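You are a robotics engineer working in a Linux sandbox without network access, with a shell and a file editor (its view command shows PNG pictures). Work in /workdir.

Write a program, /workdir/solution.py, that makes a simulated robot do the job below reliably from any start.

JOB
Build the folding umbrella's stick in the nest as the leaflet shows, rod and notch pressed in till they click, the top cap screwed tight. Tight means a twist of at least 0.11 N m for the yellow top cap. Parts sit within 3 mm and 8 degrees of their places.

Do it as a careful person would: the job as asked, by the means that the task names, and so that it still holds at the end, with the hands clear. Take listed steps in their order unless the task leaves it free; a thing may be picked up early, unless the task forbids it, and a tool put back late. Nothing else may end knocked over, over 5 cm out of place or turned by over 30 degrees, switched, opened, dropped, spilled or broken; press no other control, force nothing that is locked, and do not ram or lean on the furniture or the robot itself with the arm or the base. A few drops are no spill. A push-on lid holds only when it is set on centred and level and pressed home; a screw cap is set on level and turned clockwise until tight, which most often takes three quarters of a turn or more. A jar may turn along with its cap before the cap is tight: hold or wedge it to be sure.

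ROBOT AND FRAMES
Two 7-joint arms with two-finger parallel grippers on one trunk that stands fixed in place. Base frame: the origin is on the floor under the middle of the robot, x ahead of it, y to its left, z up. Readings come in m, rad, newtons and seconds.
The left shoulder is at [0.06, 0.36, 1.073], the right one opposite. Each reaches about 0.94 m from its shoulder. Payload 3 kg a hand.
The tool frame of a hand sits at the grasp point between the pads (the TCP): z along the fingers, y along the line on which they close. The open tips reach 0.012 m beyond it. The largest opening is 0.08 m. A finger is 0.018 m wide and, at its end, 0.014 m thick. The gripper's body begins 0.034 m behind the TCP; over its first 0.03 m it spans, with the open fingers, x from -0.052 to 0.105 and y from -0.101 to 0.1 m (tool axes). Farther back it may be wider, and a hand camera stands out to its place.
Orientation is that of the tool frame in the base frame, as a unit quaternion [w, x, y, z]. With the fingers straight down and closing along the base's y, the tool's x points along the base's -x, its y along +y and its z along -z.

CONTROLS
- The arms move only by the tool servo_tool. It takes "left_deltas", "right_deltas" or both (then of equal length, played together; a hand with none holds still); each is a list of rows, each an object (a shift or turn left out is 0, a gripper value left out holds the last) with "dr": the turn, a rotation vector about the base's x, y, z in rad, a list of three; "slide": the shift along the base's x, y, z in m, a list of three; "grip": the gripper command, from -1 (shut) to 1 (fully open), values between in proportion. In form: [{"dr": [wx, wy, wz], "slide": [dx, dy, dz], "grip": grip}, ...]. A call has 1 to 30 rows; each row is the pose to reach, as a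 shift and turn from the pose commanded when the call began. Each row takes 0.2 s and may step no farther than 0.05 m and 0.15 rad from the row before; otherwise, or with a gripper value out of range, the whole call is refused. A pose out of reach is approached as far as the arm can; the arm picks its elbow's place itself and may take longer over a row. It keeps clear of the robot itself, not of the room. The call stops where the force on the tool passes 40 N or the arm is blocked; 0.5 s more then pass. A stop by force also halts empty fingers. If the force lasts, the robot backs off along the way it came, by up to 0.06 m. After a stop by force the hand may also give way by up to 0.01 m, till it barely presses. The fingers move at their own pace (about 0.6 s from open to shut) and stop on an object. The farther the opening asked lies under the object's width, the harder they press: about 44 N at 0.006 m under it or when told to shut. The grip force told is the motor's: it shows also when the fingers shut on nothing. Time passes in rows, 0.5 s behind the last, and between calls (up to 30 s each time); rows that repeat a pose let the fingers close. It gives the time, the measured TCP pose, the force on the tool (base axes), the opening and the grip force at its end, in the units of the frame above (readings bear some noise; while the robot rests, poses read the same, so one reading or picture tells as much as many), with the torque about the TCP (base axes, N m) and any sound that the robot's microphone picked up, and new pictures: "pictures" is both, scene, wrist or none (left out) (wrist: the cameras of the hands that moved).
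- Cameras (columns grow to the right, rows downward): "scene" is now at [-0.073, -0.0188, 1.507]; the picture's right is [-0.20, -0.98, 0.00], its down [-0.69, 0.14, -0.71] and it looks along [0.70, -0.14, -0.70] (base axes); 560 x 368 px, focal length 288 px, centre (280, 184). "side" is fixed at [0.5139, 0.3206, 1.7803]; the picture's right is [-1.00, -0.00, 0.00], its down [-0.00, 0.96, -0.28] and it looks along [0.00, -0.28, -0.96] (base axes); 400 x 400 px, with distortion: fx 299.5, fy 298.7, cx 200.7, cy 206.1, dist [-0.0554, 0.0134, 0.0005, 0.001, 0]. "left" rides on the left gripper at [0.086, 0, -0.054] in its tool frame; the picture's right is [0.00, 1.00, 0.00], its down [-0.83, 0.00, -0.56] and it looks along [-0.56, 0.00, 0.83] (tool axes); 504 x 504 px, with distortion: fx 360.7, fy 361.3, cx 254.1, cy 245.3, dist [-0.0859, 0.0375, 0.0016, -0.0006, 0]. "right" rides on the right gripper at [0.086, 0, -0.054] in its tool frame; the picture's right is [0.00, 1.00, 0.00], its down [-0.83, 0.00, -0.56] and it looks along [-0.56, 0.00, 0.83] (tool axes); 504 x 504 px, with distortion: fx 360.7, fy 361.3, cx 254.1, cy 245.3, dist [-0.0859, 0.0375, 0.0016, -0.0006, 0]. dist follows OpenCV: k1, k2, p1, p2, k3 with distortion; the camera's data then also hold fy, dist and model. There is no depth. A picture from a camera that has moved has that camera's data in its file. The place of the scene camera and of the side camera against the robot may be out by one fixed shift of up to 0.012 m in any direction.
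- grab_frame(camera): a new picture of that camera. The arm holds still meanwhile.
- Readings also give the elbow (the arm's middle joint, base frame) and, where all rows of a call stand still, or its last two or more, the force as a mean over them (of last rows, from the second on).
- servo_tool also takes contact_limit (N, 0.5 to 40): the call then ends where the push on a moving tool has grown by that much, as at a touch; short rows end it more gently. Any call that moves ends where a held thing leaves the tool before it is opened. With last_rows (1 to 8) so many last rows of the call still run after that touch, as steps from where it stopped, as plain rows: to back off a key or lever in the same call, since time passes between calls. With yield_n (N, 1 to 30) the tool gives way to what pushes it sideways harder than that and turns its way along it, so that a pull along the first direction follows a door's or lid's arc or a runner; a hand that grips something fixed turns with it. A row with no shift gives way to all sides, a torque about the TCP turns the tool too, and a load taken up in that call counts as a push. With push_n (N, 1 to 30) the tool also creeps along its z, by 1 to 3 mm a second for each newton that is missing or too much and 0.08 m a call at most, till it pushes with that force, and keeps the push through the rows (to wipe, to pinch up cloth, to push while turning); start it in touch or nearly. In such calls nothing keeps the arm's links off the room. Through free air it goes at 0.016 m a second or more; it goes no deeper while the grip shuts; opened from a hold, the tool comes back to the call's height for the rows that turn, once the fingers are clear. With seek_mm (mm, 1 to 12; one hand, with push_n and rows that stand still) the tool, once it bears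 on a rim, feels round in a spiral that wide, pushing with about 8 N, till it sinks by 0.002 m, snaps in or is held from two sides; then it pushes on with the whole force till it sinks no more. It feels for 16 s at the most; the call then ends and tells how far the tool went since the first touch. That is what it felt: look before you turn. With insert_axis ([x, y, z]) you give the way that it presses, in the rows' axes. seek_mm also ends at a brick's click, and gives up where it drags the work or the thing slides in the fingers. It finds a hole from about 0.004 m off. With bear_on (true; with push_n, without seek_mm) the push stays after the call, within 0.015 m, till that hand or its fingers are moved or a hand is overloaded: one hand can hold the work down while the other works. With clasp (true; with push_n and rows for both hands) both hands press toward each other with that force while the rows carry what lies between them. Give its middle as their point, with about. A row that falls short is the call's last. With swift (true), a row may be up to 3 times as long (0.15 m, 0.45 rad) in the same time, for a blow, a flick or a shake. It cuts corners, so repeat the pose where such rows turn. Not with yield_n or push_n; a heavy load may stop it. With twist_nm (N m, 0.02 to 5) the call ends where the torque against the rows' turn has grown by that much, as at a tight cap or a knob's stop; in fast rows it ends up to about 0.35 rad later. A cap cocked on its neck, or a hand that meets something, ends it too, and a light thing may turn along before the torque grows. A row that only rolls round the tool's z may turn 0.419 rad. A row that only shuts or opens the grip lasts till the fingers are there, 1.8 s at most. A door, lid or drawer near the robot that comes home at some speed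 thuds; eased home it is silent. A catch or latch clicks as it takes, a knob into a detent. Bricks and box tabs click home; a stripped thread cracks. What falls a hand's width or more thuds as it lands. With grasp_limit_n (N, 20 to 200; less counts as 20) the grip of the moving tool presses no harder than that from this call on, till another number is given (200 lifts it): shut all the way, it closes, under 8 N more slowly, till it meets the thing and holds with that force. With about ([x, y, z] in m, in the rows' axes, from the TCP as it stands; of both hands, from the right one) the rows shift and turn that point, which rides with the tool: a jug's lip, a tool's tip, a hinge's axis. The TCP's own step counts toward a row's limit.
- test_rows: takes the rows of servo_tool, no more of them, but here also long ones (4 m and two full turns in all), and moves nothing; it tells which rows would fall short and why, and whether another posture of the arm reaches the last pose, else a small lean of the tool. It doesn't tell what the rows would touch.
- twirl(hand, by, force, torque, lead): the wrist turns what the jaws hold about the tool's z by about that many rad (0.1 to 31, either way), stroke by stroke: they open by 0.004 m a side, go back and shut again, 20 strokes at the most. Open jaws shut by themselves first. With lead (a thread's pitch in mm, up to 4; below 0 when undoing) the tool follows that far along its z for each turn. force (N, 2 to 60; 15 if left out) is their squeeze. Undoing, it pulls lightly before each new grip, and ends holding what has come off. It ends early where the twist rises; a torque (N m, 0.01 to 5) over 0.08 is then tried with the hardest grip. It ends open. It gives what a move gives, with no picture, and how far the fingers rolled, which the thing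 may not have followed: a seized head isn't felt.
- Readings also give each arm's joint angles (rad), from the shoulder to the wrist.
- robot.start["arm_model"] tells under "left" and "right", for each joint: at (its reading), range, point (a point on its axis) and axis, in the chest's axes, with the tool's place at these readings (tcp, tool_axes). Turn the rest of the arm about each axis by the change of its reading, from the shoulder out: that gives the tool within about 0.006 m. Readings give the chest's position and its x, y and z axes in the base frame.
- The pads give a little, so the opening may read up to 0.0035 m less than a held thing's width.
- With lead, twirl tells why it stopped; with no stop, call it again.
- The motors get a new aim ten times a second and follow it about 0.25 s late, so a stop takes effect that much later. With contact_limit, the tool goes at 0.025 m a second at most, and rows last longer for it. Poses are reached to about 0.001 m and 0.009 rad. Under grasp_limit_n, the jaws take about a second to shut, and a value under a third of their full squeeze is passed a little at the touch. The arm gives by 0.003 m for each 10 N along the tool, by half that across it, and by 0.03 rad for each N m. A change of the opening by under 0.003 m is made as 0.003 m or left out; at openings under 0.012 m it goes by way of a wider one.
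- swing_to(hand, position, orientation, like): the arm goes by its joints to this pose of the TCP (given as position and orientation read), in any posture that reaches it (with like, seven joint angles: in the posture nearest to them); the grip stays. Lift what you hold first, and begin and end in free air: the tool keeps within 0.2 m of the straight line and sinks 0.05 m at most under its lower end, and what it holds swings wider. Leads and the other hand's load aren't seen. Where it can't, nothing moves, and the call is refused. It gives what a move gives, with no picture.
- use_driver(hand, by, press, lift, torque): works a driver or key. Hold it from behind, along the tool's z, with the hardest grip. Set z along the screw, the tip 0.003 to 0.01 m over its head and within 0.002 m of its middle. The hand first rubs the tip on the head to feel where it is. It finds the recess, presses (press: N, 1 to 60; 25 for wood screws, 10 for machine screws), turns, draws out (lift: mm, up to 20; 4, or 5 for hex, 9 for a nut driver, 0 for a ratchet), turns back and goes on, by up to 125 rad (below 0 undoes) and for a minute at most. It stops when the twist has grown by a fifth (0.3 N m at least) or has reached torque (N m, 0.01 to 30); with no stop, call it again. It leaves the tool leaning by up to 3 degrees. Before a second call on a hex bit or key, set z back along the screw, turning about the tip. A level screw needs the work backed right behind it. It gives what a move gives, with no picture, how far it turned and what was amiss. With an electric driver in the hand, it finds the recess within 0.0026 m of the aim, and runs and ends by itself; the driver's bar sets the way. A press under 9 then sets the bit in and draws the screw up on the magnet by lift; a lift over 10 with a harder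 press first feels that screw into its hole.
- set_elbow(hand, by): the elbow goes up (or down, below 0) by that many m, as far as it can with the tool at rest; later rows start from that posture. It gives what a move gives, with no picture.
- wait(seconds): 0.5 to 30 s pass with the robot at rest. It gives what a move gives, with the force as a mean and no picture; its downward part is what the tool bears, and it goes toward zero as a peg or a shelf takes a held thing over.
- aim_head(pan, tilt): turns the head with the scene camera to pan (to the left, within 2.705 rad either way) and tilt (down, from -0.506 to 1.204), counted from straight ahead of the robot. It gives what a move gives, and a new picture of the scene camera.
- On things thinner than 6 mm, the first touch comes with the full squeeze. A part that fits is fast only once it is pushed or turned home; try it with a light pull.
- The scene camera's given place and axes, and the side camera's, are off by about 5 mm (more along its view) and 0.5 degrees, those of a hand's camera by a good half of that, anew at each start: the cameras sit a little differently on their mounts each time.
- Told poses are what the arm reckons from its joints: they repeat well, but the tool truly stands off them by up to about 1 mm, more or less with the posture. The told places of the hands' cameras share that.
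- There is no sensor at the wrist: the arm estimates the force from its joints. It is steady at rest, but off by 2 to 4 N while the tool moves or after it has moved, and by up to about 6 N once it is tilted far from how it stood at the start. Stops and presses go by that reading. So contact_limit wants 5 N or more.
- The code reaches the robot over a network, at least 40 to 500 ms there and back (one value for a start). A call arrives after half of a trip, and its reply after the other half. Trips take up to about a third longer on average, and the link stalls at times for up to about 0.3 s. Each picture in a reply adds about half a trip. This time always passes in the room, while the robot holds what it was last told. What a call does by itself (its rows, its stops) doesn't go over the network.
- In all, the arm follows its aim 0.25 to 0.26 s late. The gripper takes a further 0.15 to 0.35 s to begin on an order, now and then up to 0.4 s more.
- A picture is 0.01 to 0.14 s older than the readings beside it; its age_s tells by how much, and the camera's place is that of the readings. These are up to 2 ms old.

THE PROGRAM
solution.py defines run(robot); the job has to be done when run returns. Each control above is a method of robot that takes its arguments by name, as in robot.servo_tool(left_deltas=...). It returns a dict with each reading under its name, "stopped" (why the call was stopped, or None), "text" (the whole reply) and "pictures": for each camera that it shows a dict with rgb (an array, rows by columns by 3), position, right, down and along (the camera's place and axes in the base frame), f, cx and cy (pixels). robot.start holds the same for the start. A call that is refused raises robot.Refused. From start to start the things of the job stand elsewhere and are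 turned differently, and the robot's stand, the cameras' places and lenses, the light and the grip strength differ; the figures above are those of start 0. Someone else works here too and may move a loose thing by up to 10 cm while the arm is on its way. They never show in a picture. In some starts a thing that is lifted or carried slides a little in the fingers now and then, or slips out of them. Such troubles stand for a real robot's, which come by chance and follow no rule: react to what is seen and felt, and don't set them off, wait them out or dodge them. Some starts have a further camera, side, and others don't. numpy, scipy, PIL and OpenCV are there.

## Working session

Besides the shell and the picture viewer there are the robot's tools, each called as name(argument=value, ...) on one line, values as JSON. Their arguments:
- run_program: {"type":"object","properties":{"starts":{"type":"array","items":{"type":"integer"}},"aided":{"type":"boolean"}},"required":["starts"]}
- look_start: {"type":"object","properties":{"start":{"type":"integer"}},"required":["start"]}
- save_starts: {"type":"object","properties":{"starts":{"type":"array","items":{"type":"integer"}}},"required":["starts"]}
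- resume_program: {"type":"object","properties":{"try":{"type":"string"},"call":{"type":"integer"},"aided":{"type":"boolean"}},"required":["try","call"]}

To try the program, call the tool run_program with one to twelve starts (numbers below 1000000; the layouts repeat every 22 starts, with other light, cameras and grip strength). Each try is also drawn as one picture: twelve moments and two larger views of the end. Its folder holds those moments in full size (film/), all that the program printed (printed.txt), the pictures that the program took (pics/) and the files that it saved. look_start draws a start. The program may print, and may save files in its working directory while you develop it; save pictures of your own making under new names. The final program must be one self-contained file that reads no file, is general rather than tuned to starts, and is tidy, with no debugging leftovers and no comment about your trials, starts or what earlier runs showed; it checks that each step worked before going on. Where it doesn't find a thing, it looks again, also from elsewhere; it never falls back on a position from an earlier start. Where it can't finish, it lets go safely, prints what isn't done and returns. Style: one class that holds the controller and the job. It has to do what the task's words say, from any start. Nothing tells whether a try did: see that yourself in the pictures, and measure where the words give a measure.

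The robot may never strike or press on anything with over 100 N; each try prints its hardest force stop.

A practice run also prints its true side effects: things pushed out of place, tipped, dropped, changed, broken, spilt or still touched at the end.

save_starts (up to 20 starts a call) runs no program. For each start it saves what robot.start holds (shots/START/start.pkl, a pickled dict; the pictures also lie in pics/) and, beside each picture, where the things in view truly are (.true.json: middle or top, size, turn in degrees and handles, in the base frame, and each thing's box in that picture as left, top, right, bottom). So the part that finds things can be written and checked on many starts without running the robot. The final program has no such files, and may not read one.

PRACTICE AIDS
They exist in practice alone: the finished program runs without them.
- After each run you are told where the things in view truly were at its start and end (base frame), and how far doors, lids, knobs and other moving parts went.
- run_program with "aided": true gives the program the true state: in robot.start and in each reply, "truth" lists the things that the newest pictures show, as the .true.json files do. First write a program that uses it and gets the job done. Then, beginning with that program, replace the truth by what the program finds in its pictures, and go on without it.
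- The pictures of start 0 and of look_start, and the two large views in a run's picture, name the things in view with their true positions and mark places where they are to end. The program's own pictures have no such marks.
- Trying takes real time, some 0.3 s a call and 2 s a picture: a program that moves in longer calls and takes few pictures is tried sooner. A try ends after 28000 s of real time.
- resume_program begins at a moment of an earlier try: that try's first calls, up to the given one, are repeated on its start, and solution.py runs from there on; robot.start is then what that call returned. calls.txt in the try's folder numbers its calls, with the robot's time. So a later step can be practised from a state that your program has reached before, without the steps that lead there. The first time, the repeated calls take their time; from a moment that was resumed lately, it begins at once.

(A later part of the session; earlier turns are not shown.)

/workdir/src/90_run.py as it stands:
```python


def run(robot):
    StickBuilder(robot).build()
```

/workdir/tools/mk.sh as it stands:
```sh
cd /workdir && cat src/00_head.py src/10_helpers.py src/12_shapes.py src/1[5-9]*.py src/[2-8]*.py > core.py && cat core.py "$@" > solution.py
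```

```bash
cd /workdir; sh tools/mk.sh src/90_run.py; wc solution.py; sed -n 1,420p solution.py
```

```text
 1676 11611 94370 solution.py
"""Builds the folding umbrella's stick in its nest, in the order of the leaflet.

Every part is a solid of revolution. It is found by its colour, and its pose is measured by laying
its outline over the edges in the hand cameras' pictures. Grasps, views and paths are chosen with a
model of the arms and of what stands on the bench. While one hand holds a part over the stick, the
other looks on from the side; at the end it holds the notch while the cap is screwed on.

Lengths are in m and angles in rad, but the tables of shapes are in mm.
"""
import contextlib
import itertools
from types import SimpleNamespace as Record

import cv2
import numpy as np
from scipy.spatial.distance import cdist
from scipy.spatial.transform import Rotation

MM = 0.001
X, Y, Z = np.eye(3)
OTHER = {"left": "right", "right": "left"}
SIDE = {"left": 1.0, "right": -1.0}
WIDE_OPEN = 0.08
SAFE_HEIGHT = 0.99  # the hands stay above this till the bench has been seen
SPARE_OPENING = 0.010  # the fingers pass a part with this much more than its width
APPROACH = 0.05  # a hand takes its last look from this far over a part
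HOVER = 0.014  # a part is lined up this far over the one that it goes onto
CAP_GRIP = 0.014  # height of the turning hand's TCP over the cap's foot
SKIRT_GRIP = 0.003  # the middle of the holding hand's pads is this far under the notch's foot
TWIRL_OPENING = 0.04  # the fingers open this far between strokes on the cap
PITCH = 0.0008  # of the cap's thread
THREAD = 0.0032  # the cap comes down this far as it is screwed on
SKIRT_WIDTH = 0.0196  # of the notch, where it is held against the cap's turning
TIGHT = 0.16  # the twist that the cap has to withstand, N m
CAP_SQUEEZE = 25  # N; with this the fingers slide round a tight cap before they can harm its thread
OVERVIEW = {"left": [(0.58, 0.02), (0.66, 0.24)], "right": [(0.72, -0.08), (0.56, -0.18), (0.68, -0.32)]}

# Boxes round the hand in tool axes: x, y and z from and to, then the room to keep round each.
# A finger's y counts from the face of its pad.
FINGER_BOXES = MM * np.array([(-9, 9, 0, 14.5, -5, 12, 0.5),
                              (-10, 10, 8, 20, -14, -5, 2),
                              (-10.5, 10.5, 12, 26.5, -34, -14, 2)])
HAND_BOXES = MM * np.array([(-20, 20, -103, 103, -56, -34, 4),
                            (-30, 30, -104, 104, -100, -56, 4),
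                            (-52, -26, -18, 18, -78, -43, 4),
                            (68, 106, -16, 16, -80, -46, 4),
                            (25, 72, -7, 7, -100, -68, 4),
                            (-45, 45, -90, 90, -156, -100, 4)])
FINGER_TIP = 0.012
PAD_MIDDLE = np.array([0.0, 0.0, 3.5 * MM])
JOINT_LEVER = np.array([1.0, 1.0, 0.8, 0.8, 0.5, 0.5, 0.3])  # how much each joint's turn moves the hand


def unit(v):
    return v / np.linalg.norm(v, axis=-1, keepdims=True)


def turn(rotvec):
    """Rotation matrices for rotation vectors."""
    return Rotation.from_rotvec(np.array(rotvec, float)).as_matrix()


def turn_between(R_from, R_to):
    """Rotation vectors, in base axes, that take one orientation to another."""
    return Rotation.from_matrix(R_to @ np.swapaxes(R_from, -1, -2)).as_rotvec()


def axes_from(z, y):
    """Orientations with the given z, and their y as near to the given one as can be."""
    z, y = np.broadcast_arrays(unit(np.asarray(z, float)), np.asarray(y, float))
    x = unit(np.cross(y, z))
    return np.stack([x, np.cross(z, x), z], -1)


def axes_along(z):
    """Some orientation with the given z."""
    return axes_from(z, np.eye(3)[np.argmin(np.abs(z))])


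def bearing(azimuth, elevation=0.0):
    """Unit vectors of the given azimuths and elevations."""
    azimuth, elevation = np.broadcast_arrays(azimuth, elevation)
    return np.stack([np.cos(azimuth) * np.cos(elevation), np.sin(azimuth) * np.cos(elevation),
                     np.sin(elevation)], -1)


def angle_between(a, b):
    return np.arccos(np.clip(np.sum(unit(a) * unit(b), -1), -1, 1))


def rotated(R, v):
    """Each vector turned by its own matrix."""
    return (R @ np.asarray(v)[..., None])[..., 0]


def grid(*values):
    """All combinations of the values, as one array for each argument."""
    return [a.ravel() for a in np.meshgrid(*values, indexing="ij")]


def spaced(low, high, step):
    return np.linspace(low, high, int(np.ceil(abs(high - low) / step)) + 1)


def balls(centres, radius):
    """Balls as rows of x, y, z and radius."""
    return np.column_stack([centres, np.broadcast_to(radius, len(centres))])


def hand_boxes(opening):
    finger = FINGER_BOXES + np.array([0, 0, 1, 1, 0, 0, 0]) * opening / 2
    mirrored = finger[:, [0, 1, 3, 2, 4, 5, 6]] * [1, 1, -1, -1, 1, 1, 1]
    return np.vstack([finger, mirrored, HAND_BOXES])


def box_skin(box, step):
    """Points on the faces of a box."""
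    low, high = box[0:6:2], box[1:6:2]
    points = np.column_stack(grid(*[spaced(a, b, step) for a, b in zip(low, high)]))
    return points[np.any((points == low) | (points == high), 1)]


def circle_marks(radius, z, x=0.0, y=0.0):
    """Points round a level circle, each with its step to the next."""
    count = int(np.clip(2 * np.pi * radius / (1.5 * MM), 12, 64))
    outward = radius * bearing((np.arange(count) + 0.5) * 2 * np.pi / count)
    return np.hstack([outward + [x, y, z], np.cross(Z, outward) * 2 * np.pi / count])


def line_marks(corners, step=2 * MM):
    """Points along a chain of straight edges, each with its step to the next."""
    marks = []
    for a, b in zip(corners, corners[1:]):
        count = int(np.ceil(np.linalg.norm(b - a) / step))
        along = np.tile((b - a) / count, (count, 1))
        marks.append(np.hstack([a + along * (np.arange(count)[:, None] + 0.5), along]))
    return np.vstack(marks)


def lathe(profile, x=0.0, y=0.0):
    """Points all over the solid that a profile (radius, height) sweeps round an upright axis."""
    closed = np.array([(0, profile[0][1]), *profile, (0, profile[-1][1])])
    dense = np.vstack([np.linspace(a, b, int(np.linalg.norm(b - a) / (4 * MM)) + 2)[1:]
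                       for a, b in zip(closed, closed[1:])])
    steps = np.minimum(4.5 * MM / np.maximum(dense[:, 0], MM), 0.53)
    return np.vstack([r * bearing(spaced(0, 2 * np.pi, step)[1:]) + [x, y, z] for (r, z), step in zip(dense, steps)])


def shape(profile=(), circles=(), lines=(), line_step=2, posts=(), cover=()):
    """A shape, all in mm: its profile (radius, height), further circles and straight edges to be
    seen, and posts (radius, height, x, y) and balls that belong to it."""
    profile = np.array(profile, float).reshape(-1, 2) * MM
    marks = [circle_marks(*circle) for circle in [*profile, *(np.array(c) * MM for c in circles)]]
    marks += [line_marks(np.array(corners) * MM, line_step * MM) for corners in lines]
    bands = np.array([(*a, *b) for a, b in zip(profile, profile[1:]) if b[1] > a[1]]).reshape(-1, 4)
    skins = [lathe([(r, 0), (r, z)], x, y) for r, z, x, y in np.reshape(posts, (-1, 4)) * MM]
    skins += [lathe(profile)] if len(profile) else []
    cover = np.vstack([np.reshape(cover, (-1, 4)) * MM] + [balls(skin, 0.0) for skin in skins])
    return Record(marks=np.vstack(marks), bands=bands, cover=cover, height=profile[:, 1].max(initial=0),
                  radius=profile[:, 0].max(initial=0))


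def rectangle(x, y):
    return [(x, y, 0), (-x, y, 0), (-x, -y, 0), (x, -y, 0), (x, y, 0)]


def slab(x, y):
    """Small balls over a level rectangle."""
    return balls(np.column_stack(grid(spaced(1 - x, x - 1, 4.5), spaced(1 - y, y - 1, 4.5), [-0.7])), 1.0)


def a_frame():
    """Balls over the leaflet's stand: small ones at its near end, large ones farther along."""
    cover = []
    for ys, step in (([-207], 8), (spaced(-190, 190, 25), 22)):
        for z in spaced(0, 265, step):
            xs = spaced(-96.5 + 150.5 * z / 265, 96.5 - 40 * z / 265, step)
            cover.append(balls(np.column_stack(grid(xs if step < 10 else xs[[0, -1]], ys, [z])), step))
    return np.vstack(cover)


SHAPES = {
    "handle": shape([(15, 0), (16, 1.3), (16, 44.8), (15.2, 46)], [(5, 46)]),
    "rod": shape([(3.5, 0), (3.5, 120)]),
    "silver tube": shape([(6.7, 0), (6.7, 7), (5, 7), (5, 104)], [(3.9, 0), (3.9, 104)]),
    "black tube": shape([(8.7, 0), (8.7, 7.3), (6.6, 7.3), (6.6, 110)], [(5.5, 0), (5.5, 110)]),
    "runner": shape([(10.4, 0), (10.4, 26.2), (15.5, 26.2), (15.5, 36)], [(7, 0), (7, 36)]),
    "notch": shape([(9.8, 0), (9.8, 10), (15.5, 10), (15.5, 18), (2.5, 18), (2.5, 30)], [(7, 0)]),
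    "rosette": shape([(18.6, 0), (18.6, 4)], [(3.9, 0), (3.9, 4)]),
    "cap": shape([(12.4, 0), (12.4, 10.8), (9.6, 15.3)], [(3, 0)]),
    "nest": shape([(23.5, 0), (23.5, 14)], [(17, 13.4)], [rectangle(45, 55)], 4, cover=slab(45, 55)),
    "board": shape([], [(23, 5.5, -38, 90), (17, 5.5, -38, 90), (10.5, 22, 40, 90)], [rectangle(75, 125)], 6,
                   [(23, 6, -38, 90), (10.5, 22, 40, 90), (6, 8, -38, 30), (6, 14, -38, -30), (6, 13, -38, -90),
                    (6, 10, 40, -90)], slab(75, 125)),
    "leaflet": shape(lines=[[(-96.5, 0, 0), (-96.5, -210, 0), (54, -210, 265), (54, 0, 265)],
                            [(-96.5, -210, 0), (96.5, -210, 0)]], line_step=8, cover=a_frame()),
    "pads": shape(lines=[[(x, side * y, z) for x, y, z in edge] for side in (1, -1)
                         for edge in ([(8.8, 41, 8.8), (8.8, 49, 8.8)], [(8.8, 49.6, 8), (8.8, 49.6, -5.5)],
                                      [(8, 49, -6.3), (-8, 49, -6.3)], [(-8.8, 41, -6.3), (-8.8, 48, -6.3)])],
                  line_step=0.7),
}


def body(name, p, axis=Z, R=None):
    """A shape at a pose: p is the middle of its foot, and the z of R is its axis."""
    R = axes_from(axis, Y if abs(axis[1]) < 0.9 else X) if R is None else R
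    return Record(name=name, shape=SHAPES[name], p=np.array(p, float), R=R)


def carried(thing, p, R):
    """The body, given in a frame that stands at p, R, in the frame round it."""
    return body(thing.name, p + R @ thing.p, R=R @ thing.R)


def seen_from(thing, p, R):
    """The body in the frame that stands at p, R."""
    return body(thing.name, (thing.p - p) @ R, R=R.T @ thing.R)


def on_axis(thing, share):
    """The point at that share of the body's height."""
    return thing.p + share * thing.shape.height * thing.R[:, 2]


def flipped(thing):
    return body(thing.name, on_axis(thing, 1), -thing.R[:, 2])


def cover_of(thing):
    """The balls that cover a body."""
    return balls(thing.shape.cover[:, :3] @ thing.R.T + thing.p, thing.shape.cover[:, 3])


def freedom(slides=(), turns=()):
    """Ways in which a pose may be off, as rows of shift and turn of one standard deviation."""
    return np.array([(*v, 0, 0, 0) for v in slides] + [(0, 0, 0, *v) for v in turns]).reshape(-1, 6)


# Ranges of redness, blueness and lightness, counted from those of the bench's wood.
COLOURS = {"wood": [(-0.1, 0.12), (-0.2, 0.16), (-1.0, 0.6)],
           "yellow": [(-0.2, 0.3), (-3.0, -0.3), (-1.8, 0.6)],
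           "blue": [(-2.0, -0.4), (0.52, 3.0), (-1.8, 0.6)],
           "grey": [(-0.3, -0.14), (0.2, 0.44), (-1.0, 0.33)],
           "slate": [(-0.45, -0.29), (0.28, 0.5), (-0.8, 0.2)],
           "white": [(-0.3, -0.12), (0.16, 0.38), (0.25, 1.2)],
           "black": [(-0.25, 0.1), (0.02, 0.4), (-3.0, -0.7)]}
WORK_AREA = (0.42, 1.08), (-0.56, 0.45)
LONG = ("rod", "silver tube", "black tube")
REVERSIBLE = ("rod", "rosette")
BOARD_TOP, NEST_TOP = 12 * MM, 18 * MM
ON_BOARD = {"rod": MM * np.array([40, 90, 0]), "silver tube": MM * np.array([40, 30, 0]),
            "black tube": MM * np.array([40, -30, 0]), "rosette": MM * np.array([-38, -30, 10])}


def part(onto, seat, width, grips, colour="new", core=3.5, span=9, hole=0, clicks=False, let_go=None):
    """A part, all in mm.

    It goes onto another one, with its foot at seat over the nest's plate, and is let go there or at
    let_go. It is held where it has that width, at one of the heights in grips. Seen from any side, its
    colour covers the radius core and ends within span. A blind hole is in its top (1) or foot (-1).
    """
    return Record(onto=onto, seat=seat * MM, let_go=(let_go or seat) * MM, width=width * MM, clicks=clicks,
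                  grips=np.array(grips) * MM, colour=colour, core=core * MM, span=span * MM, hole=hole)


PARTS = {
    "handle": part("nest", 0, 32, (30, 35, 39, 43), "yellow", 15, 32, hole=1),
    "rod": part("handle", 24, 7, (92, 100, 108, 114, 75, 60), clicks=True),
    "silver tube": part("rod", 46, 10, (76, 84, 92, 98, 60, 44, 28, 18)),
    "black tube": part("silver tube", 53, 13.2, (82, 90, 98, 104, 65, 48, 31, 18)),
    "runner": part("black tube", 60, 31, (31, 34), "blue", 11, 27, let_go=100),
    "notch": part("black tube", 153, 31, (14, 17, 11), "grey", 10, 22, clicks=True),
    "rosette": part("notch", 171, 37.2, (2, 5, 8, 9.5), "white", 14, 21),
    "cap": part("notch", 178.2, 24.8, (9.5, 12, 7, 14, 4), "yellow", 9, 16, hole=-1),
}


def stack(names):
    """The shape of the nest with these parts in their places."""
    layers = [(SHAPES["nest"], 0.0)] + [(SHAPES[name], PARTS[name].seat) for name in names]
    return Record(marks=np.vstack([form.marks + [0, 0, z, 0, 0, 0] for form, z in layers]),
                  bands=np.vstack([form.bands + [0, z, 0, z] for form, z in layers]),
                  height=max(form.height + z for form, z in layers), radius=SHAPES["nest"].radius)


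SHAPES.update({count: stack(list(PARTS)[:count]) for count in range(len(PARTS) + 1)})


class StickBuilder:
    """The controller of both arms, and the job. A step that doesn't work out raises a RuntimeError."""

    def __init__(self, robot):
        self.robot = robot
        self.troubles = RuntimeError, ValueError, LookupError, robot.Refused
        self.state = dict(robot.start)
        self.arms = {hand: self.read_arm_model(hand) for hand in OTHER}
        for hand, arm in self.arms.items():
            aside = np.array([[0.44, 0.42 * SIDE[hand], 1.10]])
            arm.rest = self.solve(hand, aside, axes_from(-Z, bearing(2.2))[None])[0][0]
        self.bench = SAFE_HEIGHT
        self.clutter = np.array([[0.0, 0.0, -1.0, 0.0]])
        self.bare_wood = np.zeros((0, 3))
        self.first_views = []
        self.bodies = {}
        self.done = []
        self.clicked = False
        self.held = {hand: None for hand in OTHER}
        self.random = np.random.default_rng(0)

    # ---------------------------------------------------------------- readings

    def call(self, control, **arguments):
        reply = getattr(self.robot, control)(**arguments)
        self.state.update(reply)
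        self.clicked |= "snap" in reply["text"]
        return reply

    def pose(self, hand):
        w, x, y, z = self.state[hand + "_orientation"]
        return np.array(self.state[hand + "_position"]), Rotation.from_quat([x, y, z, w]).as_matrix()

    def joints(self, hand):
        return np.array(self.state[hand + "_joint angles"])

    def opening(self, hand):
        return self.state[hand + "_opening"]

    def force(self, hand):
        return np.array(self.state[hand + "_ft_force"])

    # ---------------------------------------------------------------- model of the arms

    def read_arm_model(self, hand):
        """The arm's joints and its camera's mount, in the base frame."""
        told = self.state["arm_model"][hand]
        chest, chest_axes = np.array(self.state["chest position"]), np.array(self.state["chest axes"])
        limits = np.array(told["range"], float)
        limits[3, 0] = 0.52  # the arm is at full stretch here; the elbow is not to pass it
        axis = unit(np.array(told["axis"]) @ chest_axes)
        tool = np.array(told["tool_axes"]) @ chest_axes
        picture = self.state["pictures"].get(hand) or self.robot.grab_frame(camera=hand)["pictures"][hand]
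        p, R = self.pose(hand)
        return Record(at=np.array(told["at"]), low=limits[:, 0], high=limits[:, 1], axis=axis,
                      cross=np.array([np.cross(np.eye(3), a) for a in axis]),
                      point=np.array(told["point"]) @ chest_axes + chest,
                      tcp=np.array(told["tcp"]) @ chest_axes + chest, tool=axes_from(tool[2], tool[1]),
                      eye=(picture["position"] - p) @ R, eye_error=np.zeros(3), trail=[],
                      eye_axes=R.T @ axes_from(picture["along"], picture["down"]))

    def chain(self, hand, q):
        """Joint points, joint axes, TCP and tool axes for rows of joint angles."""
        arm = self.arms[hand]
        R, shift = np.tile(np.eye(3), (len(q), 1, 1)), 0.0
        points, axes = [], []
        for j, K in enumerate(arm.cross):
            points.append(R @ arm.point[j] + shift)
            axes.append(R @ arm.axis[j])
            angle = (q[:, j] - arm.at[j])[:, None, None]
            R = R @ (np.eye(3) + np.sin(angle) * K + (1 - np.cos(angle)) * (K @ K))
            shift = points[-1] - R @ arm.point[j]
        return np.stack(points, 1), np.stack(axes, 1), R @ arm.tcp + shift, R @ arm.tool

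    def first_guess(self, hand, p, R):
        """Elbow-up postures toward tool poses, with the last joint turned to suit."""
        arm = self.arms[hand]
        wrist = p - 0.2 * R[:, :, 2] - arm.point[0]
        q = np.tile([0.0, 0.3, 0.0, 1.8, 0.0, 1.05, 0.0], (len(p), 1))
        q[:, 0] = np.arctan2(wrist[:, 1], wrist[:, 0]) * -SIDE[hand]
        rest = np.swapaxes(self.chain(hand, q)[3], 1, 2) @ R
        roll = -SIDE[hand] * np.arctan2(rest[:, 1, 0] - rest[:, 0, 1], rest[:, 0, 0] + rest[:, 1, 1])
        middle = (arm.low[6] + arm.high[6]) / 2
        q[:, 6] = (roll - middle + np.pi) % (2 * np.pi) - np.pi + middle
        return np.clip(q, arm.low, arm.high)

    def solve(self, hand, p, R, q=None):
        """Postures for rows of tool poses, and their strain (infinite where a pose isn't reached).

        With postures q to begin from, the joints move as little as they can, as under servo_tool.
        """
        arm = self.arms[hand]
        free = q is None
        q = self.first_guess(hand, p, R) if free else np.broadcast_to(q, (len(p), 7))
        middle, half = (arm.low + arm.high) / 2, (arm.high - arm.low) / 2
        for left in range(45 if free else 16, -1, -1):
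            points, axes, tcp, tool = self.chain(hand, q)
            miss = np.hstack([p - tcp, 0.2 * turn_between(tool, R)])
            J = np.concatenate([np.cross(axes, tcp[:, None] - points), 0.2 * axes], 2).transpose(0, 2, 1)
            if left:
                inverse = np.linalg.solve(J @ J.transpose(0, 2, 1) + 1e-4 * np.eye(6), J).transpose(0, 2, 1)
                pull = np.zeros_like(q)
                if free and left > 10:
                    pull = -0.5 * ((q - middle) / half) ** 7 - q * [0, 0, 0.12, 0, 0.03, 0, 0]
                    pull[:, 3] = 0
                step = pull + rotated(inverse, miss - rotated(J, pull))
                step /= np.maximum(1, np.abs(step).max(1, keepdims=True) / 0.3)
                q = np.clip(q + step, arm.low, arm.high)
        room = np.minimum(q - arm.low, arm.high - q)
        strain = np.sum(np.maximum(0, 1 - room / 0.45) ** 2, 1) * 3 + 0.1 * np.abs(q[:, 2])
        strain += np.maximum(0, 1 - np.linalg.svd(J, compute_uv=False)[:, -1] / 0.05) ** 2 * 2
        return q, np.where((np.linalg.norm(miss, axis=1) < 0.001) & (room.min(1) > 0.04), strain, np.inf)

    def arm_balls(self, hand, points, axes):
        """Balls round upper arm, forearm and wrist: centres for each posture, and radii."""
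        shoulder, elbow, wrist, flange = points[:, 1], points[:, 3], points[:, 5], points[:, 6]
        fore, bulge, tool = (-SIDE[hand] * axes[:, j] for j in (4, 5, 6))  # the left arm is mirrored
        cover = [((shoulder + elbow) / 2, 0.09), (elbow, 0.10), (wrist - 0.29 * fore, 0.085),
                 (wrist - 0.21 * fore, 0.07), (wrist - 0.14 * fore + 0.06 * bulge, 0.06),
                 (wrist - 0.07 * fore + 0.08 * bulge, 0.055), (wrist + 0.075 * bulge, 0.068), (wrist, 0.065),
                 (flange - 0.08 * tool, 0.055), (flange - 0.04 * tool, 0.055)]
        return np.stack([centre for centre, _ in cover], 1), np.array([radius for _, radius in cover])

    def arm_as_obstacle(self, hand, q=None, opening=None):
        """An arm as balls, as it stands or in a given posture."""
        points, axes, tcp, tool = self.chain(hand, np.array([self.joints(hand) if q is None else q]))
        centres, radii = self.arm_balls(hand, points, axes)
        boxes = hand_boxes(self.opening(hand) if opening is None else opening)
        skin = np.vstack([box_skin(box, 0.015) for box in boxes])
        return np.vstack([balls(centres[0], radii + 0.01), balls(skin @ tool[0].T + tcp[0], 0.003)])

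    def hand_clearance(self, p, R, opening, world, load=None):
```

```bash
cd /workdir; sed -n 420,830p solution.py
```

```text
    def hand_clearance(self, p, R, opening, world, load=None):
        """Free room round the hand, and round the balls of its load, for rows of tool poses."""
        boxes = hand_boxes(opening)
        middle, half = (boxes[:, 0:6:2] + boxes[:, 1:6:2]) / 2, (boxes[:, 1:6:2] - boxes[:, 0:6:2]) / 2
        lowest = p[:, 2:] + R[:, 2] @ middle.T - np.abs(R[:, 2]) @ half.T - boxes[:, 6]
        room = np.minimum(lowest.min(1) - self.bench, 0.06)
        rows = np.flatnonzero(room > -0.005)
        pose, ball = np.nonzero(cdist((p - 0.04 * R[:, :, 2])[rows], world[:, :3]) - world[:, 3] < 0.18)
        pose, radius = rows[pose], world[ball, 3]
        near = np.einsum("nij,ni->nj", R[pose], world[ball, :3] - p[pose])
        if load is not None:
            room = np.minimum(room, (p[:, 2:] + R[:, 2] @ load[:, :3].T - load[:, 3]).min(1) - self.bench)
            np.minimum.at(room, pose, (cdist(near, load[:, :3]) - load[:, 3]).min(1, initial=np.inf) - radius)
        across, along = np.abs(near[:, 0]) - radius, near[:, 2] - radius
        close = (along < -0.004) | ((along < 0.04) & (across < 0.04))
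        near, pose, radius = near[close], pose[close], radius[close]
        gap = np.full(len(near), np.inf)
        for centre, size, margin in zip(middle, half, boxes[:, 6]) if len(near) else ():
            out = np.abs(near - centre) - size
            inside = np.minimum(np.maximum(np.maximum(out[:, 0], out[:, 1]), out[:, 2]), 0)
            out = np.maximum(out, 0)
            gap = np.minimum(gap, np.sqrt(np.einsum("ni,ni->n", out, out)) + inside - margin)
        np.minimum.at(room, pose, gap - radius)
        return room

    def clearance(self, hand, q, opening, world, load=None):
        """Free room round the whole arm for rows of joint angles."""
        points, axes, tcp, tool = self.chain(hand, q)
        centres, radii = self.arm_balls(hand, points, axes)
        gap = (cdist(centres.reshape(-1, 3), world[:, :3]) - world[:, 3]).min(1).reshape(len(q), -1)
        gap = np.minimum(gap, centres[:, :, 2] - self.bench) - radii
        trunk = np.minimum(tcp[:, 0], centres[:, 6:, 0].min(1)) - 0.24
        return np.minimum(np.minimum(gap.min(1), trunk), self.hand_clearance(tcp, tool, opening, world, load))

    # ---------------------------------------------------------------- moves

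    def world(self, hand=None, without=()):
        """Balls round what stands on the bench and, for a hand, round the other arm."""
        known = [cover_of(thing) for name, thing in self.bodies.items() if name not in without]
        return np.vstack([self.clutter, *known] + ([self.arm_as_obstacle(OTHER[hand])] if hand else []))

    def load(self, hand):
        """Balls over what the hand holds, in tool axes."""
        return self.held[hand] and balls(cover_of(self.held[hand])[::3, :3], 3 * MM)

    def shift(self, hand, slide=np.zeros(3), twist=np.zeros(3), step=0.02, opening=None, **options):
        """Shifts and turns the tool along a straight line from where it was last sent."""
        count = max(np.linalg.norm(slide) / step, np.linalg.norm(twist) / 0.1)
        count = int(np.clip(np.ceil(count), 1, 29))
        shares = [(i + 1) / count for i in range(count)] + [1.0]
        rows = [{"slide": (share * slide).tolist(), "dr": (share * twist).tolist()} for share in shares]
        if opening is not None:
            rows[0]["grip"] = float(np.clip(2 * opening / WIDE_OPEN - 1, -1, 1))
        return self.call("servo_tool", **{hand + "_deltas": rows}, **options)

    def glide(self, hand, p, R=None, **options):
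        """Goes straight to a pose."""
        now, axes = self.pose(hand)
        return self.shift(hand, p - now, np.zeros(3) if R is None else turn_between(axes, R), **options)

    def set_fingers(self, hand, opening):
        return self.shift(hand, opening=opening)

    def stopovers(self, hand, q, count):
        """Postures that lead from this one up, back or inward, and count more that are picked at random."""
        arm, (_, _, tcp, tool) = self.arms[hand], self.chain(hand, q[None])
        ways = np.array([Z, unit((arm.point[0] - tcp[0]) * [1, 1, 0]), -tool[0, :, 2]])
        usual = [(0.04, 0, 0), (0.09, 0, 0), (0.15, 0.02, 0), (0.22, 0.05, 0), (0.3, 0.08, 0), (0, 0, 0.08),
                 (0.12, 0.05, 0.1), (0.02, 0.1, 0), (0.14, 0.16, 0)]
        shifts = np.vstack([usual, self.random.normal((0.06, 0.12, 0.06), 0.08, (count, 3))]) @ ways
        shifts[len(usual):] += self.random.normal(0, 0.03, (count, 3))
        out = self.solve(hand, tcp + shifts, np.repeat(tool, len(shifts), 0), q)[0]
        farther = out[len(usual):] + self.random.random((count, 1)) * (arm.rest - out[len(usual):])
        farther += self.random.normal(0, 0.15, farther.shape)
        return np.vstack([out, np.clip(farther, arm.low + 0.1, arm.high - 0.1)])

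    def route(self, hand, goal):
        """A short chain of postures that leads to the goal with room to spare, if one is found."""
        surroundings = self.opening(hand), self.world(hand), self.load(hand)
        ends = np.array([self.joints(hand), goal])
        end_points, end_room = self.chain(hand, ends)[2], self.clearance(hand, ends, *surroundings)

        def spare(q):
            away = cdist(self.chain(hand, q)[2], end_points)
            wanted = np.minimum((end_room - 0.002 + 0.3 * away).min(1), 0.025)
            return self.clearance(hand, q, *surroundings) - wanted

        def clear(a, b):
            q = a + np.outer(spaced(0, 1, 0.035 / max(np.abs((b - a) * JOINT_LEVER).max(), 0.035)), b - a)
            return all(spare(some).min() >= -slack for some in (q[len(q) // 8::4], q))

        def joined(tree, stop):
            chain = min(tree, key=lambda chain: np.linalg.norm((chain[-1] - stop) * JOINT_LEVER))
            if clear(chain[-1], stop):
                tree.append(chain + [stop])
                return tree[-1]

        def shortened(chain):
            far = next((k for k in range(len(chain) - 1, 1, -1) if clear(chain[0], chain[k])), 1)
            return [(chain[0], chain[far])] + (shortened(chain[far:]) if far < len(chain) - 1 else [])

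        arm, trees = self.arms[hand], ([[ends[0]]], [[ends[1]]])
        for count, slack in ((0, 0.0), (12, 0.0), (25, 0.0), (25, 0.005), (25, 0.01)):
            stops = np.vstack([goal, arm.rest, *arm.trail, *[self.stopovers(hand, q, count) for q in ends]])
            stops = stops[spare(stops) >= -slack]
            for stop in stops[np.argsort(cdist(stops * JOINT_LEVER, ends * JOINT_LEVER).sum(1))]:
                out, back = (joined(tree, stop) for tree in trees)
                if out and back:
                    return shortened(out + back[-2::-1])
        return None

    def travel(self, hand, goal):
        legs = self.route(hand, goal)
        if not legs:
            raise RuntimeError(f"the {hand} arm has no clear way")
        self.follow(hand, legs)

    def follow(self, hand, legs):
        """Takes the arm from posture to posture, in swings short enough to stay on the checked way."""
        self.arms[hand].trail = [a for a, _ in legs]
        for a, b in legs:
            reach = np.abs((b - a) * JOINT_LEVER).max()
            if reach < 0.005:
                continue
            for share in spaced(0, 1, 0.7 / reach)[1:]:
                q = a + share * (b - a)
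                _, _, tcp, tool = self.chain(hand, q[None])
                x, y, z, w = Rotation.from_matrix(tool[0]).as_quat().tolist()
                try:
                    reply = self.call("swing_to", hand=hand, position=tcp[0].tolist(), orientation=[w, x, y, z],
                                      like=q.tolist())
                except self.robot.Refused:
                    reply = self.glide(hand, tcp[0], tool[0], step=0.04)
                if reply["stopped"]:
                    raise RuntimeError(f"the {hand} arm was stopped: {reply['stopped']}")

    def park(self, hand):
        rest = self.arms[hand].rest
        if np.linalg.norm(self.pose(hand)[0] - self.chain(hand, rest[None])[2][0]) > 0.02:
            legs = self.route(hand, rest)
            if not legs:
                self.travel(OTHER[hand], self.arms[OTHER[hand]].rest)
            self.follow(hand, legs) if legs else self.travel(hand, rest)

    def aim_camera(self, hand, eyes, target, price=0.0, margin=0.02, also=()):
        """Points the hand's camera at the target from one of the places. Tells whether it could.

        Each place has its price. The arm keeps the margin from all things and from further balls.
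        """
        arm, world = self.arms[hand], np.vstack([self.world(hand), *also])
        index, roll = grid(np.arange(len(eyes)), np.arange(12) * np.pi / 6)
        R = axes_from((target - eyes)[index], -Z + 0.01 * X) @ turn(np.outer(roll, Z)) @ arm.eye_axes.T
        p, price = eyes[index] - R @ arm.eye, np.broadcast_to(price, len(eyes))[index]
        order = np.array([k for k in np.argsort(price) if R[k, 2, 2] < 0.1])
        options = []
        for batch in np.array_split(order, len(order) // 60 + 1):
            if options and price[batch[0]] > min(cost for cost, _ in options) - 0.6:
                break
            batch = batch[self.hand_clearance(p[batch], R[batch], WIDE_OPEN, world) > margin]
            if len(batch):
                q, cost = self.solve(hand, p[batch], R[batch])
                cost += price[batch] + 0.25 * np.linalg.norm((q - self.joints(hand)) * JOINT_LEVER, axis=1)
                good = np.isfinite(cost) & (self.clearance(hand, q, WIDE_OPEN, world) > margin)
                options += zip(cost[good], q[good])
        for _, q in sorted(options, key=lambda option: option[0])[:4]:
            legs = self.route(hand, q)
            if legs:
                self.follow(hand, legs)
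                return True
        return False

    # ---------------------------------------------------------------- seeing

    def photograph(self, *hands):
        """New views from these hands' cameras."""
        still = {hand + "_deltas": [{"slide": [0.0, 0.0, 0.0]}] for hand in hands}
        pictures = self.call("servo_tool", pictures="wrist", **still)["pictures"]
        return [self.view(hand, pictures.get(hand) or self.robot.grab_frame(camera=hand)["pictures"][hand])
                for hand in hands]

    def view(self, hand, picture):
        """A picture with its camera's pose, its gradients and the hands that may hide things in it."""
        arm, (p, R) = self.arms[hand], self.pose(hand)
        smooth = cv2.GaussianBlur(np.asarray(picture["rgb"], np.float32), (0, 0), 0.7)
        slopes = [cv2.Sobel(smooth, -1, dx, 1 - dx) / 8 for dx in (1, 0)]
        return Record(hand=hand, posture=self.joints(hand),
                      p=p + R @ (arm.eye + arm.eye_error), R=R @ arm.eye_axes, offset=np.zeros(2),
                      focal=np.array([picture["f"], picture.get("fy", picture["f"])]),
                      centre=np.array([picture["cx"], picture["cy"]]), lens=picture.get("dist", np.zeros(5)),
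                      size=np.array(smooth.shape[1::-1]), rgb=smooth, slopes=slopes, masks={},
                      grain=2.0 * np.median(np.linalg.norm(slopes[0], axis=2)) + 1.5,
                      hands=[(*self.pose(h), self.opening(h)) for h in OTHER])

    @staticmethod
    def project(view, points):
        """Pixels of points; far outside the picture for those behind or beside the camera."""
        local = (points - view.p) @ view.R
        xy = np.clip(local[..., :2] / np.maximum(local[..., 2:], 1e-3), -1.2, 1.2)
        x, y = xy[..., 0], xy[..., 1]
        k1, k2, p1, p2, k3 = view.lens
        rr = x * x + y * y
        radial = 1 + rr * (k1 + rr * (k2 + rr * k3))
        bent = np.stack([x * radial + 2 * p1 * x * y + p2 * (rr + 2 * x * x),
                         y * radial + p1 * (rr + 2 * y * y) + 2 * p2 * x * y], -1)
        return np.where(local[..., 2:] > 0.01, bent * view.focal + view.centre + view.offset, -1e3)

    @staticmethod
    def rays(view, pixels):
        """The lines of sight of rows of pixels."""
        plain = ((pixels - view.centre - view.offset) / view.focal)[:, None]
        xy = cv2.undistortPoints(plain, np.eye(3), np.array(view.lens, float))[:, 0]
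        return np.column_stack([xy, np.ones(len(xy))]) @ view.R.T

    @staticmethod
    def sample(image, pixels):
        """The image's values at rows of pixels."""
        flat = np.asarray(pixels, np.float32).reshape(-1, 2)
        padded = np.resize(flat, (len(flat) // 512 + 1, 512, 2))
        values = cv2.remap(image, padded, None, cv2.INTER_LINEAR, borderMode=cv2.BORDER_REPLICATE)
        return values.reshape(-1, *image.shape[2:])[:len(flat)].reshape(*pixels.shape[:-1], *image.shape[2:])

    def visible(self, view, points, things=(), hands=True):
        """Which points lie in the picture, with no hand and none of the things in front."""
        pixels = self.project(view, points)
        seen = np.all((pixels > 2) & (pixels < view.size - 3), 1)
        sights = unit(points - view.p)
        for thing in things:
            middle = on_axis(thing, 0.5) - view.p
            if middle @ middle - np.max(sights @ middle) ** 2 > (thing.shape.height / 2 + thing.shape.radius) ** 2:
                continue
            start, way = (points - thing.p) @ thing.R, (view.p - points) @ thing.R + 1e-9
            nearest = -np.sum(start[:, :2] * way[:, :2], 1) / np.sum(way[:, :2] ** 2, 1)
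            for r0, z0, r1, z1 in thing.shape.bands:
                a, b = (z0 + 0.05 * MM - start[:, 2]) / way[:, 2], (z1 - 0.05 * MM - start[:, 2]) / way[:, 2]
                enter, leave = np.maximum(np.minimum(a, b), 0), np.minimum(np.maximum(a, b), 1)
                passing = start + way * np.minimum(np.maximum(nearest, enter), leave)[:, None]
                radius = np.interp(passing[:, 2], [z0, z1], [r0, r1])
                seen &= (leave <= enter) | (np.hypot(passing[:, 0], passing[:, 1]) > radius - 0.05 * MM)
        for p, R, opening in view.hands if hands else ():
            boxes, eye = hand_boxes(opening), (view.p - p) @ R
            low, high = boxes[:, 0:6:2] - [MM, 0, MM] - eye, boxes[:, 1:6:2] + [MM, 0, MM] - eye
            apart = np.any((low > 0.02) | (high < -0.02), 1)
            way = ((points - view.p) @ R + 1e-9).T[:, None]
            a, b = low[apart].T[:, :, None] / way, high[apart].T[:, :, None] / way
            seen &= np.all(np.minimum(np.maximum(a, b).min(0), 1) < np.maximum(np.minimum(a, b).max(0), 0), 0)
        return seen

    def outline(self, view, thing, others=()):
        """The body's edges as the view should show them: points, pixels, normals and weights."""
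        eye = (view.p - thing.p) @ thing.R
        marks = [thing.shape.marks]
        for r0, z0, r1, z1 in thing.shape.bands:
            graze = (r0 + (eye[2] - z0) * (r1 - r0) / (z1 - z0)) / max(np.hypot(*eye[:2]), 1e-6)
            if z1 - z0 > 2 * MM and abs(graze) < 1:
                for side in bearing(np.arctan2(eye[1], eye[0]) + np.arccos(graze) * np.array([1, -1])):
                    marks.append(line_marks(np.array([r0 * side + z0 * Z, r1 * side + z1 * Z]), 1.5 * MM))
        marks = np.vstack(marks)
        points, steps = marks[:, :3] @ thing.R.T + thing.p, marks[:, 3:] @ thing.R.T
        seen = self.visible(view, points, [thing, *others], thing.name != "pads")
        points, steps = points[seen], steps[seen]
        pixels = self.project(view, points)
        along = self.project(view, points + steps / 2) - self.project(view, points - steps / 2) + 1e-9
        weight = np.minimum(np.linalg.norm(along, axis=1) / 3, 1)
        return points, pixels, unit(along) @ [[0, 1], [-1, 0]], weight

    def edges_near(self, view, pixels, normals, reach):
        """The strongest few edges across each point's normal: their distances and strengths."""
        steps = np.arange(-np.ceil(reach), np.ceil(reach) + 0.1, 0.5)
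        places = pixels[:, None] + steps[:, None] * normals[:, None]
        dx, dy = (self.sample(slope, places) for slope in view.slopes)
        nx, ny = normals[:, None, :1], normals[:, None, 1:]
        across, along = np.sum((dx * nx + dy * ny) ** 2, 2), np.sum((dy * nx - dx * ny) ** 2, 2)
        before, here, after = across[:, :-2], across[:, 1:-1], across[:, 2:]
        strength = here / (here + 4 * along[:, 1:-1] + view.grain ** 2) * ((here > before) & (here >= after))
        distance = steps[1:-1] + 0.25 * (before - after) / np.minimum(before - 2 * here + after, -1e-9)
        best = np.argsort(-strength, 1)[:, :int(3 + reach // 4)]
        strength = np.take_along_axis(strength, best, 1)
        return np.where(strength > 0, np.take_along_axis(distance, best, 1), 0), strength

    def fit(self, thing, views, ways, slack=0.0, others=(), zoom=0.0):
        """Lays a body's outline over the edges in the views.

        The pose may be off in the given ways, and each picture by about slack pixels and by the
        share zoom in scale. The result also tells the share of the outline that lies on edges
        (support) and each picture's offset.
        """
        views = [Record(**vars(view)) for view in views]
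        size = len(ways) + 3 * len(views)
        total = np.zeros(size)
        for widths in ([2.5, 1.8, 1.2], [1.4, 1.0, 0.8], [0.9, 0.8, 0.8]):
            rough, middle = widths[0] > 2, on_axis(thing, 0.5)
            slope, found, strength, weight = self.edge_terms(thing, views, ways, slack, zoom, others, rough)
            tries = self.likely_steps(slope, found, strength, weight) if rough else np.zeros((1, size))
            for width in np.repeat(widths, 2):
                miss = (tries @ slope.T)[:, :, None] - found
                pull = strength * np.exp(-0.5 * (miss / width) ** 2)
                worth = np.log1p(pull.max(2) / 0.15) @ weight - 2 * np.sum((total + tries) ** 2, 1)
                share = pull * (weight / (pull.sum(2) + 0.15))[:, :, None]
                normal = (slope.T * share.sum(2)[:, None]) @ slope + np.eye(size)
                tries = rotated(np.linalg.inv(normal), np.sum(share * found, 2) @ slope - total)
            best = np.argmax(worth)
            total += tries[best]
            change = tries[best, :len(ways)] @ ways
            spin = turn(change[3:])
            thing = body(thing.name, middle + change[:3] + spin @ (thing.p - middle), R=spin @ thing.R)
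            for view, step in zip(views, tries[best, len(ways):].reshape(-1, 3)):
                view.offset, view.p = view.offset + slack * step[:2], view.p + zoom * step[2] * (middle - view.p)
        thing.support = pull[best].max(1) @ weight / (weight.sum() + 5)
        thing.offsets = [view.offset for view in views]
        return thing

    def edge_terms(self, thing, views, ways, slack, zoom, others, wide):
        """For all outline points: how each unknown moves it along its normal, and the edges near it."""
        terms, middle = [], on_axis(thing, 0.5)
        for k, view in enumerate(views):
            points, pixels, normals, weight = self.outline(view, thing, others)
            moves = ways[:, None, :3] + np.cross(ways[:, None, 3:], points - middle)
            slope = np.zeros((len(points), len(ways) + 3 * len(views)))
            slope[:, :len(ways)] = np.sum((self.project(view, points + 0.01 * moves) - pixels) * normals, 2).T * 100
            outward = np.sum((pixels - self.project(view, middle)) * normals, 1)
            slope[:, len(ways) + 3 * k:len(ways) + 3 * k + 3] = np.column_stack([slack * normals, zoom * outward])
            terms.append((view, pixels, normals, slope, weight / max(1, weight.sum() / 60)))
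        slope = np.vstack([term[3] for term in terms])
        reach = np.clip(2.5 * np.linalg.norm(slope, axis=1).max(initial=0) + 3, 5, 45) if wide else 5
        edges = [self.edges_near(view, pixels, normals, reach) for view, pixels, normals, _, _ in terms]
        found, strength = (np.vstack(column) for column in zip(*edges))
        return slope, found, strength, np.concatenate([term[4] for term in terms])

    def likely_steps(self, slope, found, strength, weight):
        """A few changes of the unknowns that bring much of the outline near to edges."""
        some = np.arange(0, len(slope), 1 + len(slope) // 250)
        scale = np.arange(-60.0, 61.0)
        tries = self.random.normal(size=(3000, slope.shape[1])) * self.random.uniform(0.3, 1.3, (3000, 1))
        for width, keep in ((3.0, 40), (2.0, 10)):
            near = strength[some, :, None] * np.exp(-0.5 * ((scale - found[some, :, None]) / width) ** 2)
            table = np.log1p(near.max(1) / 0.15) * weight[some, None] * len(slope) / max(len(some), 1)
            moved = np.clip(np.rint(tries @ slope[some].T), -60, 60).astype(int) + 60
            worth = table[np.arange(len(some)), moved].sum(1) - 2 * np.sum(tries ** 2, 1)
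            best = tries[np.argsort(-worth)[:keep]]
            jitter = np.minimum(2.5 / (np.abs(slope).max(0, initial=0) + 1e-9), 0.5)
            tries = np.repeat(best, 50, 0) + jitter * self.random.normal(size=(50 * keep, slope.shape[1]))
        return np.vstack([np.zeros(slope.shape[1]), best])

    def calibrate(self, hand, views):
        """Finds how the camera sits on its mount from where it shows the open pads."""
        errors = []
        for view in views:
            p, R, _ = view.hands[list(OTHER).index(hand)]
            pads = self.fit(body("pads", p, R=R), [view], freedom(R.T * 3.5 * MM))
            errors.append((pads.support, (p - pads.p) @ R))
        good = [error for support, error in errors if support > max(errors, key=lambda e: e[0])[0] - 0.1]
        self.arms[hand].eye_error = self.arms[hand].eye_error + np.median(good, 0)
        for view in views:
            view.p = view.p + view.hands[list(OTHER).index(hand)][1] @ np.median(good, 0)

    # ---------------------------------------------------------------- colours

    @staticmethod
    def tints(view, floor=4):
        """Redness, blueness and lightness of each pixel, on a log scale that flattens below the floor."""
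        red, green, blue = np.log(view.rgb + floor).transpose(2, 0, 1)
        return np.dstack([red - green, blue - green, (red + green + blue) / 3])

    def learn_wood(self, hand, views):
        """Takes the commonest warm colour in these views for the bench's wood."""
        tints = np.vstack([self.tints(view)[::4, ::4].reshape(-1, 3) for view in views])
        wood = np.median(tints[tints[:, 0] - tints[:, 1] > 0.35], 0)
        self.arms[hand].wood = np.median(tints[np.abs(tints - wood)[:, :2].max(1) < 0.1], 0)

    def mask(self, view, colour):
        """Where the view has that colour; "new" is what isn't wood and wasn't there at the first look."""
        if colour == "new" and colour not in view.masks:
            view.masks[colour] = self.changes(view)
        elif colour not in view.masks:
            tints = self.tints(view) - self.arms[view.hand].wood
            view.masks[colour] = cv2.inRange(tints, *zip(*COLOURS[colour])).astype(np.float32) / 255
        return view.masks[colour]

    def changes(self, view):
        """Where the view differs from the first one from its place; not a number on the known parts."""
        first = min(self.first_views, key=lambda first: np.linalg.norm(first.p - view.p))
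        before, now, near = self.tints(first, 25), self.tints(view, 25), np.ones((5, 5))
        now -= np.median(now - before, (0, 1))
        more, less = now - cv2.dilate(before, near), cv2.erode(before, near) - now
        changed = np.any((more > [0.05, 0.06, 0.15]) | (less > [0.05, 0.06, 0.45]), 2) * (1 - self.mask(view, "wood"))
        changed, known = cv2.morphologyEx(changed, cv2.MORPH_OPEN, np.ones((3, 3))), np.zeros(now.shape[:2], np.uint8)
        for name in self.bodies.keys() & PARTS.keys():
            pixels = self.project(view, cover_of(self.bodies[name])[:, :3])
            cv2.fillConvexPoly(known, cv2.convexHull(pixels.astype(np.int32)), 1)
        changed[cv2.dilate(known, near) > 0] = np.nan
        return changed

    def unhidden(self, view):
        """Where no hand is in the way of the view."""
        if "unhidden" not in view.masks:
            rows, columns = grid(*[np.arange(2.5, size, 6) for size in view.size[::-1]])
            rays = self.rays(view, np.column_stack([columns, rows]))
            reach = (view.p[2] - self.bench) / np.maximum(-rays[:, 2:], 0.3)
            seen = self.visible(view, view.p + reach * rays).reshape(len(set(rows)), -1)
            view.masks["unhidden"] = cv2.resize(seen.astype(np.float32), tuple(view.size))
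        return view.masks["unhidden"]

    def colour_share(self, views, colour, points, doubt=0.5):
        """For each point, the share of the views showing it that have the colour there."""
        hits = count = 0.0
        for view in views:
            pixels = self.project(view, points)
            both = self.sample(np.dstack([self.mask(view, colour), self.unhidden(view)]), pixels)
            seen = (both[..., 0] >= 0) & (both[..., 1] > 0.9) & np.all((pixels > 0) & (pixels < view.size - 1), -1)
            hits, count = hits + np.where(seen, both[..., 0], 0), count + seen
        return hits / (count + doubt + 1e-9)
```

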